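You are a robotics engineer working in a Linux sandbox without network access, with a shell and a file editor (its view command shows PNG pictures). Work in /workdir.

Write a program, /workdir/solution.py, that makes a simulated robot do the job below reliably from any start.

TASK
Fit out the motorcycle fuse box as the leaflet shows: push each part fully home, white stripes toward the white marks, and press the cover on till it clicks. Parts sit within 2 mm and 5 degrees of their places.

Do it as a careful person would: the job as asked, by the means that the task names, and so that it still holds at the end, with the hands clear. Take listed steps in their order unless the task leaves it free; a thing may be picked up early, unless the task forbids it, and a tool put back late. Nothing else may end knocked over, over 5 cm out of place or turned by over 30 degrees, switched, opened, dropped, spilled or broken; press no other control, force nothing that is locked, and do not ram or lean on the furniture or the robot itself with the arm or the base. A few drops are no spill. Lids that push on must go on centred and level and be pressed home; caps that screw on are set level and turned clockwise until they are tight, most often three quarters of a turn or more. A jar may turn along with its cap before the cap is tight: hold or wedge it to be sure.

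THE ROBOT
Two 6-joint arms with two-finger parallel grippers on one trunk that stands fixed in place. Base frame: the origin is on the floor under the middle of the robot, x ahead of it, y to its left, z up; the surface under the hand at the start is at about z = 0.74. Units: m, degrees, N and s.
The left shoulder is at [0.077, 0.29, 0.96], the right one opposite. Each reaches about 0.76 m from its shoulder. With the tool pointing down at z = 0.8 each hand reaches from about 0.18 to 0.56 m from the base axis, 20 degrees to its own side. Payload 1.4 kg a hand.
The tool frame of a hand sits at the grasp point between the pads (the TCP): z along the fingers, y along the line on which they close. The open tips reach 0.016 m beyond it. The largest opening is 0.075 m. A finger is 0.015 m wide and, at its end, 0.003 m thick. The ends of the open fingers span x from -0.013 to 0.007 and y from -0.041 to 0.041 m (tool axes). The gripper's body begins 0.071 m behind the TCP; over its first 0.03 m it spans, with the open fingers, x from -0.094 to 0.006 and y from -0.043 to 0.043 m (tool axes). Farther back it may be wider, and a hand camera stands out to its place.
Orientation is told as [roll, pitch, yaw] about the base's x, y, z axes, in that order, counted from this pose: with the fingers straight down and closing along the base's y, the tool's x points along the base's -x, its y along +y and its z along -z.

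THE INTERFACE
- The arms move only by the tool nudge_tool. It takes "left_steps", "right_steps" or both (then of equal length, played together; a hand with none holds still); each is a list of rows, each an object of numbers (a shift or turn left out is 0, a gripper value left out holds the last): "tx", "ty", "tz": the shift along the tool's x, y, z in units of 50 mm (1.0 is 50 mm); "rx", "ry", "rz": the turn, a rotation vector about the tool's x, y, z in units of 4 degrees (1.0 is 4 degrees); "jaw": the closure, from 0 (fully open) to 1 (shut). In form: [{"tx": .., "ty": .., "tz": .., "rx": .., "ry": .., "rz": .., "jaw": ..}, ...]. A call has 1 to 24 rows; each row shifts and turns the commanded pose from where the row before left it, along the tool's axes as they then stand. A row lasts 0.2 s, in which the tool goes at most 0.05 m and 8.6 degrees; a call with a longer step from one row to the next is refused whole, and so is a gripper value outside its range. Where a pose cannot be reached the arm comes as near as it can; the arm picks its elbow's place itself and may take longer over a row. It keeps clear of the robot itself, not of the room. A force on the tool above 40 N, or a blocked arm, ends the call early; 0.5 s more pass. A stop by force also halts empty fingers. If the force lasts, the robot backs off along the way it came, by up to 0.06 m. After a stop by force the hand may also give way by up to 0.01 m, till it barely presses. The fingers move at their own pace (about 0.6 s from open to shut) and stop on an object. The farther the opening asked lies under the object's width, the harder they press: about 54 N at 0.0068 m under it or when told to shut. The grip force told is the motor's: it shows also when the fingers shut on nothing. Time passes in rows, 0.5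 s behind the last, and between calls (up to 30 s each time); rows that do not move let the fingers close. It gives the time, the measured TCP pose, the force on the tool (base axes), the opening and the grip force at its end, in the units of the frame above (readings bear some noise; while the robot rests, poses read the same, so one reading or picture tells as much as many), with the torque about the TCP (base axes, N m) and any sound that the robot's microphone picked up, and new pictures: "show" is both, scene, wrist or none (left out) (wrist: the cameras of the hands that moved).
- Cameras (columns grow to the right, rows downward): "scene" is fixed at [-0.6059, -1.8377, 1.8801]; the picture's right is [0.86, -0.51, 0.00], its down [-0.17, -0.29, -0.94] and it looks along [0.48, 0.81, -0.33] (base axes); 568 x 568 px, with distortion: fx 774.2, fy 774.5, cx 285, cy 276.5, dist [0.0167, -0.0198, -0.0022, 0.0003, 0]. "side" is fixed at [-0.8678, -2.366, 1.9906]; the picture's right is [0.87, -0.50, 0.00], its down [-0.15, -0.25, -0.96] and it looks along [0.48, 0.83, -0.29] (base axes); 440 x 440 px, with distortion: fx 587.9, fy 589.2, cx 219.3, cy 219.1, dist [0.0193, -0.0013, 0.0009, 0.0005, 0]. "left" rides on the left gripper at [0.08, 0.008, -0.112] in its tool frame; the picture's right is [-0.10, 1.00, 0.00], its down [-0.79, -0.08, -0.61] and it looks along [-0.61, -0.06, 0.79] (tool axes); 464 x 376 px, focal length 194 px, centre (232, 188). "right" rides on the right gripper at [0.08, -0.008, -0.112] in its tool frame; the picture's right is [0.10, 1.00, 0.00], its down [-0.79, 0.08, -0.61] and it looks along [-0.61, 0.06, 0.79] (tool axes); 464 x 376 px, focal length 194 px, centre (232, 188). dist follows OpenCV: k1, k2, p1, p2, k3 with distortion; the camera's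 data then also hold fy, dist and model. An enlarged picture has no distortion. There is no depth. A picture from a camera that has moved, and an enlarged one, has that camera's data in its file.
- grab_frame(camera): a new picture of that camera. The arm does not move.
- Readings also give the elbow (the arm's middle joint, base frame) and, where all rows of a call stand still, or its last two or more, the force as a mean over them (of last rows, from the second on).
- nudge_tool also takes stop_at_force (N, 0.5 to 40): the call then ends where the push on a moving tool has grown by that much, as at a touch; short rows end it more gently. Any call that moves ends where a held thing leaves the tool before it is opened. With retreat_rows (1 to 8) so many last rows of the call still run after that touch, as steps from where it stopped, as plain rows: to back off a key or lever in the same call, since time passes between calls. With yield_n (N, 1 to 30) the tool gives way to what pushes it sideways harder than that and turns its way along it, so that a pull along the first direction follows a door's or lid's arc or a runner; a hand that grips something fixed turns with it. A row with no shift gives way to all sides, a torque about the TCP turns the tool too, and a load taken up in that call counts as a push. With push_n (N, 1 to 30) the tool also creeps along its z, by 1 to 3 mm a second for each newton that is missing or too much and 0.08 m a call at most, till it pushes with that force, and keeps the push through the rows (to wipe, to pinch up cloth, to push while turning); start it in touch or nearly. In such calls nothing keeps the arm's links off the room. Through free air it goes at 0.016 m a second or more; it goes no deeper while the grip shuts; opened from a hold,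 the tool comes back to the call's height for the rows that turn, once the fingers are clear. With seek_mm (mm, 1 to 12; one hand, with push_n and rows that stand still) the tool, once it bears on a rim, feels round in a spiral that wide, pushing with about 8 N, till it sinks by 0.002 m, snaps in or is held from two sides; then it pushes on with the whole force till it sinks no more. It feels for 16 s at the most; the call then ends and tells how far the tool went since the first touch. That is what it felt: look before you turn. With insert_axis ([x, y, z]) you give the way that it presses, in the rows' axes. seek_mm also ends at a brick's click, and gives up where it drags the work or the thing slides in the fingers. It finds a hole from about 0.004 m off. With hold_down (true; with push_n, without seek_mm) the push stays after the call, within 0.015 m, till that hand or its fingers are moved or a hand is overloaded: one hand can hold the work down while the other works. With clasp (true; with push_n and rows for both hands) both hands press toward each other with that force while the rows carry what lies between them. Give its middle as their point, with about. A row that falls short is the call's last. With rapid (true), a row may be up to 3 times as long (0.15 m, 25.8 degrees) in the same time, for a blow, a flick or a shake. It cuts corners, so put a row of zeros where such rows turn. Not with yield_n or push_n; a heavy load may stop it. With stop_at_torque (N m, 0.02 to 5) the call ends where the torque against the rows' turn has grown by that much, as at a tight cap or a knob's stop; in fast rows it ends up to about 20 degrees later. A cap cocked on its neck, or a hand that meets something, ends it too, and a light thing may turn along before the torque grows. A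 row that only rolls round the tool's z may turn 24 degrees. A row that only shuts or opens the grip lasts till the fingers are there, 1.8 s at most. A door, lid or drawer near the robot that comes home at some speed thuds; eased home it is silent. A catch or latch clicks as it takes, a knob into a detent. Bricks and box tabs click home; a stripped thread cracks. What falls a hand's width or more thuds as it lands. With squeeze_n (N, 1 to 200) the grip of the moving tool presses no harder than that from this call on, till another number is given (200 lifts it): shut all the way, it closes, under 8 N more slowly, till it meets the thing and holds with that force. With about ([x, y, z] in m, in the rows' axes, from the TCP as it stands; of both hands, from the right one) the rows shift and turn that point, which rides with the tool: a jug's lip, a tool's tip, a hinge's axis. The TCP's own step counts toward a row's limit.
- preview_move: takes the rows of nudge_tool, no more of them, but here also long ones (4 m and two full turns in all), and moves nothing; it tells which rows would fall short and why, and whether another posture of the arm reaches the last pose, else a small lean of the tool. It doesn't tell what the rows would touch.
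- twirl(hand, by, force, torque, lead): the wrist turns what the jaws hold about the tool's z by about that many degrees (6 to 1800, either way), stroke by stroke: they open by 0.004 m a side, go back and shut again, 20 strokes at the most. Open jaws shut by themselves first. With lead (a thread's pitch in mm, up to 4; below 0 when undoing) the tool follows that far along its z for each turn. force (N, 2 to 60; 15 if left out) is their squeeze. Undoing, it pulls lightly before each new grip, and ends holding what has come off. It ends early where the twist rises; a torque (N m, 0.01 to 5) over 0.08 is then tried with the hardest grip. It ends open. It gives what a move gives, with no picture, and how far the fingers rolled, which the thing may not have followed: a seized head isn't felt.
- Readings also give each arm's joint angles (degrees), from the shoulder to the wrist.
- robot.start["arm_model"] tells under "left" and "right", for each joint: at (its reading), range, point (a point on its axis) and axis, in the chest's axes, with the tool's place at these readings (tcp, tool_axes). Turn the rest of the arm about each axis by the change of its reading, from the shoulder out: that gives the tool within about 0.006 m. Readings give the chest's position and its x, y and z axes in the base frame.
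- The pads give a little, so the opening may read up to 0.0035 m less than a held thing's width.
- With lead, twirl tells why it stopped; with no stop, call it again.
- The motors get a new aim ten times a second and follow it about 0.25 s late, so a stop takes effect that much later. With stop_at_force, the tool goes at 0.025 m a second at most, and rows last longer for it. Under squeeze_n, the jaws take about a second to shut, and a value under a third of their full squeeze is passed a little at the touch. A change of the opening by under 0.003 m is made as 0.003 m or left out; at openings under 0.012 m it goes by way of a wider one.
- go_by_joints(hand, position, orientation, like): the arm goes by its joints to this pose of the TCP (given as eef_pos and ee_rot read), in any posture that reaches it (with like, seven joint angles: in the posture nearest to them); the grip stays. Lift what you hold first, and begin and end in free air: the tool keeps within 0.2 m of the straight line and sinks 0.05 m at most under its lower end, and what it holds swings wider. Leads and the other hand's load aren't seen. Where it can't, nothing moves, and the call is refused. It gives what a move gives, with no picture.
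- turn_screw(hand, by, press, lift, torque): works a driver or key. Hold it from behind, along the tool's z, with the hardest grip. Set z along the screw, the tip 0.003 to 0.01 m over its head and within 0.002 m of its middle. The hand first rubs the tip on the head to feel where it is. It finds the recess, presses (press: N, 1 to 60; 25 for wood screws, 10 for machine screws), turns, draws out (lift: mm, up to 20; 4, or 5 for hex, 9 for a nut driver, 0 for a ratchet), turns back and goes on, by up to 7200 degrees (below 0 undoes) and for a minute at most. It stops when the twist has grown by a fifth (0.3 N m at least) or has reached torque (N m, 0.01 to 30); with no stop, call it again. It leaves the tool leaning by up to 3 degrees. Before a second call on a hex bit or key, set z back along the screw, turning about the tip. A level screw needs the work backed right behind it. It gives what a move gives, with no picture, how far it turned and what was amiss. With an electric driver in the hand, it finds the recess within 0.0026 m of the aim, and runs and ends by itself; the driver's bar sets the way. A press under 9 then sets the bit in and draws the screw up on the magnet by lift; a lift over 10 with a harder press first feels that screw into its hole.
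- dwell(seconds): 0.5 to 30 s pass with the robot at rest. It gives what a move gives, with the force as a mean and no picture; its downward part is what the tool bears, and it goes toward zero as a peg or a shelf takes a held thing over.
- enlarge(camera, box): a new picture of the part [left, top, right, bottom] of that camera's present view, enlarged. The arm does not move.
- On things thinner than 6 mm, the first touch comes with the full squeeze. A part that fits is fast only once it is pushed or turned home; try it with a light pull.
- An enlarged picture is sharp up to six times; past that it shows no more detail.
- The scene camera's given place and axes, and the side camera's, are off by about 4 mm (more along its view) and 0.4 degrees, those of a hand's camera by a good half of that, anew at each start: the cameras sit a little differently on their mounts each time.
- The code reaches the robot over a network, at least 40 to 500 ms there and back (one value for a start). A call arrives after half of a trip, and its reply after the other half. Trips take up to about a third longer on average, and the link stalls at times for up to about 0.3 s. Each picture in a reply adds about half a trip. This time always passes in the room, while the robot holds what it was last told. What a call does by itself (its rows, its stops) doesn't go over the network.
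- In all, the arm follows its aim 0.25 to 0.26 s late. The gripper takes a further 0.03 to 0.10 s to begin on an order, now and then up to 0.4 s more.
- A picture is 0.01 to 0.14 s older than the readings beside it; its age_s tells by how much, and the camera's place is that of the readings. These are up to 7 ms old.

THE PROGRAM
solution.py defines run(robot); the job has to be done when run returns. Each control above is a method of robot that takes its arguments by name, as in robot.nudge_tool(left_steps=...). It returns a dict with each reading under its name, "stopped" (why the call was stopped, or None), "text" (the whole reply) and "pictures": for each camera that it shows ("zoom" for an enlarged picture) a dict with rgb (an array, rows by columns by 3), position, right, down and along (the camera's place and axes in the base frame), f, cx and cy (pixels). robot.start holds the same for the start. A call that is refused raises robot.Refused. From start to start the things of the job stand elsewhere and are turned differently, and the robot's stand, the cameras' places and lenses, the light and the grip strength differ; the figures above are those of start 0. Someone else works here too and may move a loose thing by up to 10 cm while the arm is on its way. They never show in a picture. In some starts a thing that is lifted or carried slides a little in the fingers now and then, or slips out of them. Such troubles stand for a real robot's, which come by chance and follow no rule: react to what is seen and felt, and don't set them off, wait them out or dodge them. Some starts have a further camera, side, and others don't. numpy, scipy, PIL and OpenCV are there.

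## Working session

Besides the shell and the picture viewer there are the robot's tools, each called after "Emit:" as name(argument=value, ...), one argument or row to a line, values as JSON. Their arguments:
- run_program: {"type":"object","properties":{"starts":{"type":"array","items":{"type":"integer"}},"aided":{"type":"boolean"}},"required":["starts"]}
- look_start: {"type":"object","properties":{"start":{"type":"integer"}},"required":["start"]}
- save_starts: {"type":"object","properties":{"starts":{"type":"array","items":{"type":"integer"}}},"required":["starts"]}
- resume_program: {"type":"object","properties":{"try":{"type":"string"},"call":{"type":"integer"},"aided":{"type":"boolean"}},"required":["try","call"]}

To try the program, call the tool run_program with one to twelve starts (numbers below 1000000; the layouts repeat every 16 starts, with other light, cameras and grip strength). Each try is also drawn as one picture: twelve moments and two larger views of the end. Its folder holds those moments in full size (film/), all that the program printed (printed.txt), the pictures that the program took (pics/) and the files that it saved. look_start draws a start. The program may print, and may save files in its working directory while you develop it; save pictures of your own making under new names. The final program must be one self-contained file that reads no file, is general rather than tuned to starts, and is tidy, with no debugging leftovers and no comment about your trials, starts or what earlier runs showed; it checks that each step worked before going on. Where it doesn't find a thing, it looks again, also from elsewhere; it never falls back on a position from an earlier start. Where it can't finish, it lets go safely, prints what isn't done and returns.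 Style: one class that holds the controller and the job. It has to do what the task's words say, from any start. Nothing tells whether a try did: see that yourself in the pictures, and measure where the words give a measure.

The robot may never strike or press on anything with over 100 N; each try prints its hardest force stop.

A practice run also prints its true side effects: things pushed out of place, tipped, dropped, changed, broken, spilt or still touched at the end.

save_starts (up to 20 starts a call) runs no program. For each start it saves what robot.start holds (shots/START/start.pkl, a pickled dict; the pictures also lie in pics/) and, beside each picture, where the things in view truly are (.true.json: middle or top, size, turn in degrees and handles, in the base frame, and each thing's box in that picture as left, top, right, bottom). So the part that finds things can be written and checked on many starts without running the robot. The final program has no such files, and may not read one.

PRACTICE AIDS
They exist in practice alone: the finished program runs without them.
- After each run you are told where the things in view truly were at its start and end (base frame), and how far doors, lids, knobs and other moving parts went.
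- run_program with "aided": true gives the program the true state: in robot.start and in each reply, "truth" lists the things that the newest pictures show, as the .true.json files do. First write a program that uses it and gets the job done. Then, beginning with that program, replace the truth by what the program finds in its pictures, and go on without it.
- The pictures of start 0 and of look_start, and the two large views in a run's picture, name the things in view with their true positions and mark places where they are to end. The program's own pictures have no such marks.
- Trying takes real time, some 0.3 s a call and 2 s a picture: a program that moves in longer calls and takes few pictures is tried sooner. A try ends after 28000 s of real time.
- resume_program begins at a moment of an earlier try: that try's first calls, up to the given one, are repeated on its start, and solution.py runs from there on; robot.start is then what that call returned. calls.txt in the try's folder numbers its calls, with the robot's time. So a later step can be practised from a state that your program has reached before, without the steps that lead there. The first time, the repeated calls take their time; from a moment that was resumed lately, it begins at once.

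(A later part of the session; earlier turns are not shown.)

Emit:
run_program(
  starts=[152,153,154,155,156,157,158,159,160,161,162,163],
)

```text
start 152: the program ran to its end; ended at 2014 s after 1427 calls; force stops 0; side effects: none; picture: runs/041_start152/film.png
truly, at the start (base frame, m): red blade fuse middle [0.409, 0.067, 0.742], turned -39.0 degrees; green blade fuse middle [0.417, 0.324, 0.742], turned 110.0 degrees; blue blade fuse middle [0.453, 0.121, 0.742], turned -90.0 degrees; orange blade fuse middle [0.415, 0.008, 0.742], turned -92.0 degrees; yellow blade fuse middle [0.411, 0.152, 0.742], turned 65.0 degrees; purple blade fuse middle [0.494, 0.072, 0.742], turned 108.0 degrees; black relay middle [0.57, -0.219, 0.754], turned 179.0 degrees; black relay middle [0.673, -0.324, 0.754], turned -57.0 degrees; black relay middle [0.297, -0.166, 0.754], turned 151.0 degrees; flasher can middle [0.353, 0.18, 0.755], turned -24.0 degrees; ignition module middle [0.445, -0.205, 0.754], turned -9.0 degrees; brown diode middle [0.686, -0.091, 0.746], turned -84.0 degrees; clear fuse cover middle [0.345, -0.086, 0.752], turned 174.0 degrees; relay holder middle [0.545, -0.35, 0.748], turned -90.0 degrees; fuse holder middle [0.535, 0.21, 0.748], turned -90.0 degrees
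truly, at the end (base frame, m): red blade fuse middle [0.51, -0.005, 0.777], turned 90.0 degrees; green blade fuse middle [0.51, -0.031, 0.777], turned -90.0 degrees; blue blade fuse middle [0.51, -0.057, 0.777], turned -90.0 degrees; orange blade fuse middle [0.51, -0.083, 0.777], turned 90.0 degrees; yellow blade fuse middle [0.51, -0.109, 0.777], turned -90.0 degrees; purple blade fuse middle [0.51, -0.135, 0.777], turned 90.0 degrees; black relay middle [0.562, -0.045, 0.782], turned -91.0 degrees; black relay middle [0.562, -0.095, 0.782], turned -90.0 degrees; black relay middle [0.562, 0.005, 0.782], turned -90.0 degrees; flasher can middle [0.562, -0.145, 0.786], turned -89.0 degrees; ignition module middle [0.614, -0.031, 0.791], turned -90.0 degrees; brown diode middle [0.614, -0.12, 0.779], turned -90.0 degrees; clear fuse cover middle [0.51, -0.07, 0.779], turned 90.0 degrees; relay holder middle [0.545, -0.35, 0.748], turned -90.0 degrees; fuse holder middle [0.535, 0.21, 0.748], turned -90.0 degrees
red fuse: the fingers came up against something
blue fuse: the fingers came up against something
blue fuse: the fingers came up against something
cover: stopped in row 11 (right hand): the held thing left the tool; the comm
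All parts are home and the cover is on.

start 153: the program ran to its end; ended at 2067 s after 1327 calls; force stops 0; side effects: none; picture: runs/041_start153/film.png
truly, at the start (base frame, m): red blade fuse middle [0.317, 0.035, 0.742], turned 125.0 degrees; green blade fuse middle [0.313, 0.206, 0.742], turned 102.0 degrees; orange blade fuse middle [0.643, 0.189, 0.742], turned -121.0 degrees; yellow blade fuse middle [0.47, 0.372, 0.742], turned 176.0 degrees; purple blade fuse middle [0.426, 0.027, 0.742], turned 145.0 degrees; black relay middle [0.538, 0.073, 0.754], turned -95.0 degrees; black relay middle [0.565, -0.475, 0.754], turned -10.0 degrees; black relay middle [0.327, -0.295, 0.754], turned 143.0 degrees; flasher can middle [0.683, 0.32, 0.755], turned -33.0 degrees; ignition module middle [0.498, -0.276, 0.752], turned -67.0 degrees; brown diode middle [0.638, 0.102, 0.746], turned 100.0 degrees; clear fuse cover middle [0.352, -0.115, 0.752], turned -124.0 degrees; fuse holder middle [0.535, 0.21, 0.748], turned -90.0 degrees; relay holder middle [0.609, -0.335, 0.748], turned -94.0 degrees
truly, at the end (base frame, m): red blade fuse middle [0.51, -0.005, 0.777], turned 90.0 degrees; green blade fuse middle [0.51, -0.031, 0.777], turned 90.0 degrees; blue blade fuse middle [0.51, -0.057, 0.777], turned 90.0 degrees; orange blade fuse middle [0.51, -0.083, 0.777], turned -90.0 degrees; yellow blade fuse middle [0.51, -0.109, 0.777], turned 90.0 degrees; purple blade fuse middle [0.51, -0.135, 0.777], turned 90.0 degrees; black relay middle [0.562, 0.005, 0.782], turned -89.0 degrees; black relay middle [0.562, -0.095, 0.783], turned -91.0 degrees; black relay middle [0.562, -0.045, 0.783], turned -90.0 degrees; flasher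 can middle [0.562, -0.145, 0.786], turned -90.0 degrees; ignition module middle [0.614, -0.03, 0.79], turned -90.0 degrees; brown diode middle [0.614, -0.12, 0.779], turned -89.0 degrees; clear fuse cover middle [0.51, -0.07, 0.779], turned 90.0 degrees; fuse holder middle [0.535, 0.21, 0.748], turned -90.0 degrees; relay holder middle [0.609, -0.335, 0.748], turned -94.0 degrees
orange fuse: the fingers missed the part
green fuse: the part is not where it was
green fuse: the fingers came up against something
All parts are home and the cover is on.

start 154: the program ran to its end; ended at 2854 s after 1595 calls; force stops 1, the hardest at 40 N; side effects: none; picture: runs/041_start154/film.png
truly, at the start (base frame, m): red blade fuse middle [0.358, 0.131, 0.742], turned -10.0 degrees; green blade fuse middle [0.463, 0.211, 0.742], turned -52.0 degrees; blue blade fuse middle [0.355, 0.077, 0.742], turned 153.0 degrees; orange blade fuse middle [0.57, 0.218, 0.742], turned -165.0 degrees; yellow blade fuse middle [0.562, 0.259, 0.742], turned -133.0 degrees; black relay middle [0.39, -0.327, 0.754], turned -41.0 degrees; black relay middle [0.665, -0.436, 0.754], turned 8.0 degrees; black relay middle [0.521, -0.332, 0.754], turned -158.0 degrees; flasher can middle [0.353, -0.056, 0.755], turned 30.0 degrees; ignition module middle [0.34, -0.507, 0.752], turned 102.0 degrees; brown diode middle [0.701, 0.114, 0.746], turned 175.0 degrees; clear fuse cover middle [0.324, -0.236, 0.752], turned -4.0 degrees; relay holder middle [0.545, -0.45, 0.748], turned -90.0 degrees
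truly, at the end (base frame, m): red blade fuse middle [0.51, -0.105, 0.777], turned 90.0 degrees; green blade fuse middle [0.51, -0.131, 0.777], turned 90.0 degrees; blue blade fuse middle [0.51, -0.157, 0.777], turned 90.0 degrees; orange blade fuse middle [0.51, -0.183, 0.777], turned 90.0 degrees; yellow blade fuse middle [0.51, -0.209, 0.777], turned 90.0 degrees; purple blade fuse middle [0.51, -0.235, 0.777], turned -90.0 degrees; black relay middle [0.562, -0.195, 0.782], turned -90.0 degrees; black relay middle [0.562, -0.095, 0.782], turned -90.0 degrees; black relay middle [0.562, -0.145, 0.782], turned -91.0 degrees; flasher can middle [0.562, -0.245, 0.786], turned -90.0 degrees; ignition module middle [0.614, -0.13, 0.79], turned -90.0 degrees; brown diode middle [0.614, -0.22, 0.779], turned -90.0 degrees; clear fuse cover middle [0.51, -0.17, 0.779], turned -90.0 degrees; relay holder middle [0.545, -0.45, 0.748], turned -90.0 degrees
purple fuse: it is out of reach
ignition module: stopped in row 8 (right hand): the held thing left the tool; the comma
fan relay: stopped in row 1 (right hand): the force on the tool passed its limit 
green fuse: the part is not where it was
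All parts are home and the cover is on.

start 155: the program ran to its end; ended at 2279 s after 1583 calls; force stops 1, the hardest at 40 N; side effects: none; picture: runs/041_start155/film.png
truly, at the start (base frame, m): red blade fuse middle [0.443, 0.061, 0.742], turned -118.0 degrees; green blade fuse middle [0.344, 0.252, 0.742], turned -153.0 degrees; blue blade fuse middle [0.682, 0.123, 0.742], turned -58.0 degrees; orange blade fuse middle [0.676, 0.193, 0.742], turned 48.0 degrees; yellow blade fuse middle [0.617, 0.154, 0.742], turned 6.0 degrees; purple blade fuse middle [0.37, 0.051, 0.742], turned -153.0 degrees; black relay middle [0.459, -0.389, 0.754], turned 122.0 degrees; black relay middle [0.494, -0.184, 0.754], turned -164.0 degrees; black relay middle [0.525, -0.467, 0.754], turned 45.0 degrees; flasher can middle [0.512, 0.4, 0.755], turned 93.0 degrees; ignition module middle [0.409, -0.299, 0.752], turned -159.0 degrees; brown diode middle [0.688, -0.065, 0.746], turned 67.0 degrees; clear fuse cover middle [0.353, -0.089, 0.752], turned -98.0 degrees; fuse holder middle [0.535, 0.26, 0.748], turned -90.0 degrees; relay holder middle [0.545, -0.3, 0.748], turned -90.0 degrees
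truly, at the end (base frame, m): red blade fuse middle [0.51, 0.045, 0.777], turned 90.0 degrees; green blade fuse middle [0.51, 0.019, 0.777], turned 90.0 degrees; blue blade fuse middle [0.51, -0.007, 0.777], turned 90.0 degrees; orange blade fuse middle [0.51, -0.033, 0.777], turned -90.0 degrees; yellow blade fuse middle [0.51, -0.059, 0.777], turned 90.0 degrees; purple blade fuse middle [0.51, -0.085, 0.777], turned 90.0 degrees; black relay middle [0.562, 0.005, 0.783], turned -90.0 degrees; black relay middle [0.562, -0.045, 0.783], turned -91.0 degrees; black relay middle [0.562, 0.055, 0.782], turned -91.0 degrees; flasher can middle [0.562, -0.095, 0.786], turned -90.0 degrees; ignition module middle [0.614, 0.02, 0.79], turned -90.0 degrees; brown diode middle [0.614, -0.07, 0.779], turned -89.0 degrees; clear fuse cover middle [0.51, -0.02, 0.779], turned 90.0 degrees; relay holder middle [0.545, -0.3, 0.748], turned -90.0 degrees; fuse holder middle [0.535, 0.26, 0.748], turned -90.0 degrees
orange fuse: the fingers missed the part
blue fuse: it was not found
green fuse: the arm fell short
orange fuse: the fingers came up against something
orange fuse: the part has left the fingers
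All parts are home and the cover is on.

start 156: the program ran to its end; ended at 4903 s after 2940 calls; force stops 1, the hardest at 40 N; side effects: none; picture: runs/041_start156/film.png
truly, at the start (base frame, m): red blade fuse middle [0.39, 0.21, 0.742], turned -137.0 degrees; green blade fuse middle [0.677, 0.136, 0.742], turned -23.0 degrees; blue blade fuse middle [0.423, 0.038, 0.742], turned 47.0 degrees; orange blade fuse middle [0.323, 0.273, 0.742], turned -141.0 degrees; yellow blade fuse middle [0.368, 0.004, 0.742], turned -89.0 degrees; purple blade fuse middle [0.651, 0.085, 0.742], turned 82.0 degrees; black relay middle [0.704, -0.309, 0.754], turned -179.0 degrees; black relay middle [0.404, -0.154, 0.754], turned -38.0 degrees; black relay middle [0.41, -0.289, 0.754], turned -155.0 degrees; flasher can middle [0.489, 0.051, 0.758], turned 77.0 degrees; ignition module middle [0.647, -0.481, 0.752], turned -46.0 degrees; brown diode middle [0.604, 0.079, 0.746], turned -138.0 degrees; clear fuse cover middle [0.314, -0.128, 0.752], turned 87.0 degrees; fuse holder middle [0.535, 0.21, 0.748], turned -90.0 degrees; relay holder middle [0.545, -0.35, 0.748], turned -90.0 degrees
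truly, at the end (base frame, m): red blade fuse middle [0.51, -0.005, 0.777], turned 90.0 degrees; green blade fuse middle [0.51, -0.031, 0.777], turned -90.0 degrees; blue blade fuse middle [0.51, -0.057, 0.777], turned 90.0 degrees; orange blade fuse middle [0.51, -0.083, 0.777], turned -90.0 degrees; yellow blade fuse middle [0.51, -0.109, 0.777], turned -90.0 degrees; purple blade fuse middle [0.51, -0.135, 0.778], turned -90.0 degrees; black relay middle [0.562, -0.095, 0.783], turned -90.0 degrees; black relay middle [0.562, 0.005, 0.782], turned -90.0 degrees; black relay middle [0.562, -0.045, 0.783], turned -91.0 degrees; flasher can middle [0.489, 0.051, 0.758], turned 77.0 degrees; ignition module middle [0.614, -0.03, 0.79], turned -90.0 degrees; brown diode middle [0.614, -0.12, 0.779], turned -90.0 degrees; clear fuse cover middle [0.51, -0.07, 0.779], turned 90.0 degrees; relay holder middle [0.545, -0.35, 0.748], turned -90.0 degrees; fuse holder middle [0.535, 0.21, 0.748], turned -90.0 degrees
flasher: it is out of reach
flasher: it was not found
flasher: it was not found
flasher: it was not found
flasher: it was not found
flasher: it was not found
flasher: it was not found
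flasher: it was not found
flasher: it was not found
flasher: it was not found
red fuse: the part is not where it was
blue fuse: the fingers came up against something
flasher: it was not found
flasher: it was not found
flasher: it was not found
flasher: it was not found
cover: it does not enter its socket
Not done: flasher

start 157: the program ran to its end; ended at 2436 s after 1522 calls; force stops 3, the hardest at 45 N; side effects: none; picture: runs/041_start157/film.png
truly, at the start (base frame, m): red blade fuse middle [0.355, 0.164, 0.742], turned 51.0 degrees; green blade fuse middle [0.357, 0.286, 0.742], turned -112.0 degrees; blue blade fuse middle [0.492, 0.196, 0.742], turned 143.0 degrees; orange blade fuse middle [0.333, 0.077, 0.742], turned 79.0 degrees; yellow blade fuse middle [0.41, 0.168, 0.742], turned 104.0 degrees; black relay middle [0.385, -0.06, 0.754], turned -78.0 degrees; black relay middle [0.764, -0.064, 0.754], turned 29.0 degrees; black relay middle [0.479, -0.404, 0.754], turned -23.0 degrees; flasher can middle [0.585, 0.21, 0.755], turned -134.0 degrees; ignition module middle [0.616, -0.432, 0.752], turned 49.0 degrees; brown diode middle [0.412, 0.074, 0.746], turned 29.0 degrees; clear fuse cover middle [0.304, -0.169, 0.752], turned 70.0 degrees; fuse holder middle [0.535, 0.31, 0.748], turned -90.0 degrees; relay holder middle [0.545, -0.25, 0.748], turned -90.0 degrees; leaflet middle [0.787, 0.227, 0.873], turned -87.0 degrees
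truly, at the end (base frame, m): red blade fuse middle [0.51, 0.095, 0.777], turned 90.0 degrees; green blade fuse middle [0.51, 0.069, 0.777], turned -90.0 degrees; blue blade fuse middle [0.51, 0.043, 0.777], turned -90.0 degrees; orange blade fuse middle [0.51, 0.017, 0.777], turned -90.0 degrees; yellow blade fuse middle [0.51, -0.009, 0.777], turned 90.0 degrees; purple blade fuse middle [0.51, -0.035, 0.777], turned -90.0 degrees; black relay middle [0.562, 0.105, 0.782], turned -91.0 degrees; black relay middle [0.562, 0.005, 0.782], turned -90.0 degrees; black relay middle [0.562, 0.055, 0.782], turned -90.0 degrees; flasher can middle [0.562, -0.045, 0.786], turned -90.0 degrees; ignition module middle [0.614, 0.07, 0.791], turned -90.0 degrees; brown diode middle [0.614, -0.02, 0.779], turned -90.0 degrees; clear fuse cover middle [0.51, 0.03, 0.779], turned 90.0 degrees; fuse holder middle [0.535, 0.31, 0.748], turned -90.0 degrees; relay holder middle [0.545, -0.25, 0.748], turned -90.0 degrees
purple fuse: the part is not where it was
flasher: it lies turned in the fingers
green fuse: it does not go down
green fuse: out of reach
orange fuse: it does not go down
All parts are home and the cover is on.

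start 158: the program ran to its end; ended at 2150 s after 1421 calls; force stops 1, the hardest at 40 N; side effects: none; picture: runs/041_start158/film.png
truly, at the start (base frame, m): red blade fuse middle [0.66, 0.265, 0.742], turned 164.0 degrees; green blade fuse middle [0.447, 0.199, 0.742], turned -169.0 degrees; blue blade fuse middle [0.593, 0.183, 0.742], turned -72.0 degrees; orange blade fuse middle [0.366, 0.114, 0.742], turned 54.0 degrees; yellow blade fuse middle [0.4, 0.194, 0.742], turned 100.0 degrees; purple blade fuse middle [0.546, 0.184, 0.742], turned -149.0 degrees; black relay middle [0.67, -0.011, 0.754], turned -73.0 degrees; black relay middle [0.391, 0.005, 0.754], turned -10.0 degrees; black relay middle [0.66, -0.163, 0.754], turned 28.0 degrees; flasher can middle [0.327, 0.26, 0.755], turned 26.0 degrees; ignition module middle [0.451, -0.399, 0.752], turned 67.0 degrees; brown diode middle [0.404, 0.053, 0.746], turned -124.0 degrees; clear fuse cover middle [0.353, -0.228, 0.752], turned 81.0 degrees; relay holder middle [0.545, -0.25, 0.748], turned -90.0 degrees; fuse holder middle [0.535, 0.31, 0.748], turned -90.0 degrees
truly, at the end (base frame, m): red blade fuse middle [0.51, 0.095, 0.777], turned 90.0 degrees; green blade fuse middle [0.51, 0.069, 0.777], turned 90.0 degrees; blue blade fuse middle [0.51, 0.043, 0.777], turned 90.0 degrees; orange blade fuse middle [0.51, 0.017, 0.777], turned -90.0 degrees; yellow blade fuse middle [0.51, -0.009, 0.777], turned 90.0 degrees; purple blade fuse middle [0.51, -0.035, 0.777], turned -90.0 degrees; black relay middle [0.562, 0.005, 0.782], turned -90.0 degrees; black relay middle [0.562, 0.105, 0.782], turned -90.0 degrees; black relay middle [0.562, 0.055, 0.782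], turned -91.0 degrees; flasher can middle [0.562, -0.045, 0.786], turned -90.0 degrees; ignition module middle [0.614, 0.07, 0.791], turned -90.0 degrees; brown diode middle [0.614, -0.02, 0.779], turned 90.0 degrees; clear fuse cover middle [0.51, 0.03, 0.779], turned 90.0 degrees; fuse holder middle [0.535, 0.31, 0.748], turned -90.0 degrees; relay holder middle [0.545, -0.25, 0.748], turned -90.0 degrees
flasher: stopped in row 6 (left hand): the held thing left the tool; the comman
red fuse: the fingers came up against something
orange fuse: the arm fell short
All parts are home and the cover is on.

start 159: the program ran to its end; ended at 2854 s after 1528 calls; force stops 1, the hardest at 40 N; side effects: none; picture: runs/041_start159/film.png
truly, at the start (base frame, m): red blade fuse middle [0.479, 0.109, 0.742], turned 77.0 degrees; green blade fuse middle [0.549, 0.401, 0.742], turned -120.0 degrees; blue blade fuse middle [0.695, 0.181, 0.742], turned 138.0 degrees; orange blade fuse middle [0.628, 0.15, 0.742], turned -136.0 degrees; yellow blade fuse middle [0.471, 0.26, 0.742], turned 7.0 degrees; purple blade fuse middle [0.482, 0.067, 0.742], turned 11.0 degrees; black relay middle [0.435, -0.116, 0.754], turned 176.0 degrees; black relay middle [0.743, -0.382, 0.754], turned -160.0 degrees; black relay middle [0.756, -0.317, 0.754], turned 168.0 degrees; flasher can middle [0.361, 0.144, 0.755], turned -162.0 degrees; ignition module middle [0.715, -0.227, 0.752], turned 8.0 degrees; brown diode middle [0.336, 0.265, 0.746], turned 13.0 degrees; clear fuse cover middle [0.385, -0.014, 0.752], turned 24.0 degrees; fuse holder middle [0.585, 0.26, 0.748], turned -90.0 degrees; relay holder middle [0.595, -0.3, 0.748], turned -90.0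 degrees
truly, at the end (base frame, m): red blade fuse middle [0.56, 0.045, 0.777], turned -90.0 degrees; green blade fuse middle [0.56, 0.019, 0.777], turned -90.0 degrees; blue blade fuse middle [0.56, -0.007, 0.777], turned 90.0 degrees; orange blade fuse middle [0.56, -0.033, 0.777], turned 90.0 degrees; yellow blade fuse middle [0.56, -0.059, 0.777], turned 90.0 degrees; purple blade fuse middle [0.56, -0.085, 0.777], turned 90.0 degrees; black relay middle [0.612, 0.055, 0.782], turned -90.0 degrees; black relay middle [0.612, 0.005, 0.783], turned -90.0 degrees; black relay middle [0.612, -0.045, 0.783], turned -90.0 degrees; flasher can middle [0.612, -0.095, 0.786], turned -89.0 degrees; ignition module middle [0.663, 0.019, 0.791], turned -89.0 degrees; brown diode middle [0.664, -0.07, 0.779], turned -90.0 degrees; clear fuse cover middle [0.56, -0.02, 0.779], turned -90.0 degrees; relay holder middle [0.595, -0.3, 0.748], turned -90.0 degrees; fuse holder middle [0.585, 0.26, 0.748], turned -90.0 degrees
orange fuse: stopped in row 1 (left hand): the held thing left the tool; the comman
All parts are home and the cover is on.

start 160: the program ran to its end; ended at 2006 s after 1300 calls; force stops 0; side effects: none; picture: runs/041_start160/film.png
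truly, at the start (base frame, m): red blade fuse middle [0.584, 0.049, 0.742], turned 146.0 degrees; green blade fuse middle [0.474, 0.023, 0.742], turned 66.0 degrees; blue blade fuse middle [0.535, 0.074, 0.742], turned -63.0 degrees; orange blade fuse middle [0.366, 0.062, 0.742], turned 164.0 degrees; yellow blade fuse middle [0.647, 0.092, 0.742], turned 160.0 degrees; purple blade fuse middle [0.664, -0.16, 0.742], turned -157.0 degrees; black relay middle [0.346, -0.029, 0.754], turned 33.0 degrees; black relay middle [0.414, -0.271, 0.754], turned -54.0 degrees; black relay middle [0.406, -0.381, 0.754], turned 33.0 degrees; flasher can middle [0.519, 0.324, 0.755], turned -34.0 degrees; ignition module middle [0.421, -0.491, 0.752], turned -148.0 degrees; brown diode middle [0.414, 0.222, 0.746], turned 95.0 degrees; clear fuse cover middle [0.35, -0.137, 0.752], turned -13.0 degrees; fuse holder middle [0.535, 0.16, 0.748], turned -90.0 degrees; relay holder middle [0.545, -0.4, 0.748], turned -90.0 degrees
truly, at the end (base frame, m): red blade fuse middle [0.51, -0.055, 0.777], turned -90.0 degrees; green blade fuse middle [0.51, -0.081, 0.777], turned -90.0 degrees; blue blade fuse middle [0.51, -0.107, 0.777], turned -90.0 degrees; orange blade fuse middle [0.51, -0.133, 0.777], turned -90.0 degrees; yellow blade fuse middle [0.51, -0.159, 0.777], turned 90.0 degrees; purple blade fuse middle [0.51, -0.185, 0.777], turned 90.0 degrees; black relay middle [0.562, -0.045, 0.782], turned -89.0 degrees; black relay middle [0.562, -0.095, 0.783], turned -90.0 degrees; black relay middle [0.562, -0.145, 0.782], turned -90.0 degrees; flasher can middle [0.562, -0.195, 0.786], turned -90.0 degrees; ignition module middle [0.614, -0.08, 0.79], turned -90.0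 degrees; brown diode middle [0.614, -0.17, 0.779], turned -90.0 degrees; clear fuse cover middle [0.51, -0.12, 0.779], turned 90.0 degrees; relay holder middle [0.545, -0.4, 0.748], turned -90.0 degrees
flasher: stopped in row 8 (left hand): the held thing left the tool; the comman
All parts are home and the cover is on.

start 161: the program ran to its end; ended at 2201 s after 1493 calls; force stops 3, the hardest at 44 N; side effects: none; picture: runs/041_start161/film.png
truly, at the start (base frame, m): red blade fuse middle [0.494, 0.194, 0.742], turned -45.0 degrees; green blade fuse middle [0.436, 0.206, 0.742], turned 146.0 degrees; blue blade fuse middle [0.435, 0.034, 0.742], turned -157.0 degrees; orange blade fuse middle [0.393, 0.008, 0.742], turned -108.0 degrees; yellow blade fuse middle [0.326, 0.086, 0.742], turned -91.0 degrees; purple blade fuse middle [0.588, 0.494, 0.742], turned -82.0 degrees; black relay middle [0.686, -0.206, 0.754], turned 66.0 degrees; black relay middle [0.689, 0.013, 0.754], turned -58.0 degrees; black relay middle [0.376, -0.327, 0.754], turned -136.0 degrees; flasher can middle [0.32, 0.161, 0.755], turned -173.0 degrees; ignition module middle [0.59, -0.25, 0.772], turned -90.0 degrees; brown diode middle [0.38, 0.358, 0.746], turned -161.0 degrees; clear fuse cover middle [0.356, -0.097, 0.752], turned -126.0 degrees; relay holder middle [0.545, -0.25, 0.748], turned -90.0 degrees; fuse holder middle [0.535, 0.31, 0.748], turned -90.0 degrees
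truly, at the end (base frame, m): red blade fuse middle [0.51, 0.095, 0.777], turned -90.0 degrees; green blade fuse middle [0.51, 0.069, 0.777], turned -90.0 degrees; blue blade fuse middle [0.51, 0.043, 0.777], turned 90.0 degrees; orange blade fuse middle [0.51, 0.017, 0.777], turned -90.0 degrees; yellow blade fuse middle [0.51, -0.009, 0.777], turned -90.0 degrees; purple blade fuse middle [0.51, -0.035, 0.777], turned -90.0 degrees; black relay middle [0.562, 0.055, 0.782], turned -90.0 degrees; black relay middle [0.562, 0.105, 0.782], turned -90.0 degrees; black relay middle [0.562, 0.005, 0.782], turned -91.0 degrees; flasher can middle [0.562, -0.045, 0.786], turned -90.0 degrees; ignition module middle [0.614, 0.07, 0.791], turned -90.0 degrees; brown diode middle [0.614, -0.02, 0.779], turned 91.0 degrees; clear fuse cover middle [0.51, 0.03, 0.779], turned -90.0 degrees; fuse holder middle [0.535, 0.31, 0.748], turned -90.0 degrees; relay holder middle [0.545, -0.25, 0.748], turned -90.0 degrees
ignition module: it does not go down
diode: the part is not where it was
red fuse: the fingers came up against something
cover: it does not go down
All parts are home and the cover is on.

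start 162: the program ran to its end; ended at 1825 s after 1258 calls; force stops 1, the hardest at 42 N; side effects: none; picture: runs/041_start162/film.png
truly, at the start (base frame, m): red blade fuse middle [0.442, 0.268, 0.742], turned -10.0 degrees; green blade fuse middle [0.408, 0.051, 0.742], turned -174.0 degrees; blue blade fuse middle [0.465, 0.16, 0.742], turned 180.0 degrees; purple blade fuse middle [0.458, -0.159, 0.742], turned 179.0 degrees; black relay middle [0.488, -0.462, 0.754], turned -63.0 degrees; black relay middle [0.566, -0.23, 0.754], turned 162.0 degrees; black relay middle [0.492, -0.522, 0.754], turned 133.0 degrees; flasher can middle [0.358, 0.14, 0.755], turned -78.0 degrees; ignition module middle [0.737, -0.292, 0.752], turned -22.0 degrees; brown diode middle [0.464, 0.211, 0.746], turned -116.0 degrees; clear fuse cover middle [0.384, -0.153, 0.752], turned 93.0 degrees; relay holder middle [0.595, -0.35, 0.748], turned -90.0 degrees
truly, at the end (base frame, m): red blade fuse middle [0.56, -0.005, 0.777], turned -90.0 degrees; green blade fuse middle [0.56, -0.031, 0.777], turned -90.0 degrees; blue blade fuse middle [0.56, -0.057, 0.777], turned -90.0 degrees; orange blade fuse middle [0.56, -0.083, 0.777], turned 90.0 degrees; yellow blade fuse middle [0.56, -0.109, 0.777], turned 90.0 degrees; purple blade fuse middle [0.56, -0.135, 0.777], turned -90.0 degrees; black relay middle [0.612, -0.095, 0.782], turned -90.0 degrees; black relay middle [0.612, 0.005, 0.782], turned -90.0 degrees; black relay middle [0.611, -0.045, 0.783], turned -90.0 degrees; flasher can middle [0.612, -0.145, 0.786], turned -90.0 degrees; ignition module middle [0.664, -0.03, 0.791], turned -91.0 degrees; brown diode middle [0.664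, -0.12, 0.779], turned -91.0 degrees; clear fuse cover middle [0.56, -0.07, 0.779], turned -90.0 degrees; relay holder middle [0.595, -0.35, 0.748], turned -90.0 degrees
fan relay: the part is not where it was
yellow fuse: it does not go down
All parts are home and the cover is on.

start 163: the program ran to its end; ended at 2737 s after 1412 calls; force stops 2, the hardest at 40 N; side effects: none; picture: runs/041_start163/film.png
truly, at the start (base frame, m): red blade fuse middle [0.704, 0.081, 0.742], turned -62.0 degrees; green blade fuse middle [0.582, 0.05, 0.742], turned -175.0 degrees; blue blade fuse middle [0.538, 0.041, 0.742], turned 165.0 degrees; orange blade fuse middle [0.401, -0.084, 0.742], turned -102.0 degrees; yellow blade fuse middle [0.456, 0.078, 0.742], turned -3.0 degrees; black relay middle [0.426, -0.208, 0.754], turned 127.0 degrees; black relay middle [0.44, -0.442, 0.754], turned 75.0 degrees; black relay middle [0.621, -0.549, 0.754], turned 157.0 degrees; flasher can middle [0.357, 0.235, 0.755], turned -94.0 degrees; ignition module middle [0.44, -0.299, 0.752], turned 96.0 degrees; brown diode middle [0.481, 0.257, 0.746], turned -145.0 degrees; clear fuse cover middle [0.339, -0.114, 0.752], turned -95.0 degrees; fuse holder middle [0.585, 0.16, 0.748], turned -90.0 degrees; relay holder middle [0.595, -0.4, 0.748], turned -90.0 degrees
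truly, at the end (base frame, m): red blade fuse middle [0.56, -0.055, 0.777], turned 90.0 degrees; green blade fuse middle [0.56, -0.081, 0.777], turned -90.0 degrees; blue blade fuse middle [0.56, -0.107, 0.777], turned -90.0 degrees; orange blade fuse middle [0.56, -0.133, 0.777], turned 90.0 degrees; yellow blade fuse middle [0.56, -0.159, 0.777], turned -90.0 degrees; purple blade fuse middle [0.56, -0.185, 0.777], turned -90.0 degrees; black relay middle [0.612, -0.045, 0.782], turned -90.0 degrees; black relay middle [0.612, -0.145, 0.782], turned -90.0 degrees; black relay middle [0.612, -0.095, 0.783], turned -90.0 degrees; flasher can middle [0.612, -0.195, 0.786], turned -90.0 degrees; ignition module middle [0.665, -0.08, 0.791], turned -90.0 degrees; brown diode middle [0.664, -0.17, 0.779], turned -90.0 degrees; clear fuse cover middle [0.56, -0.12, 0.779], turned 90.0 degrees; relay holder middle [0.595, -0.4, 0.748], turned -90.0 degrees
fan relay: the part is not where it was
green fuse: out of reach
All parts are home and the cover is on.
```

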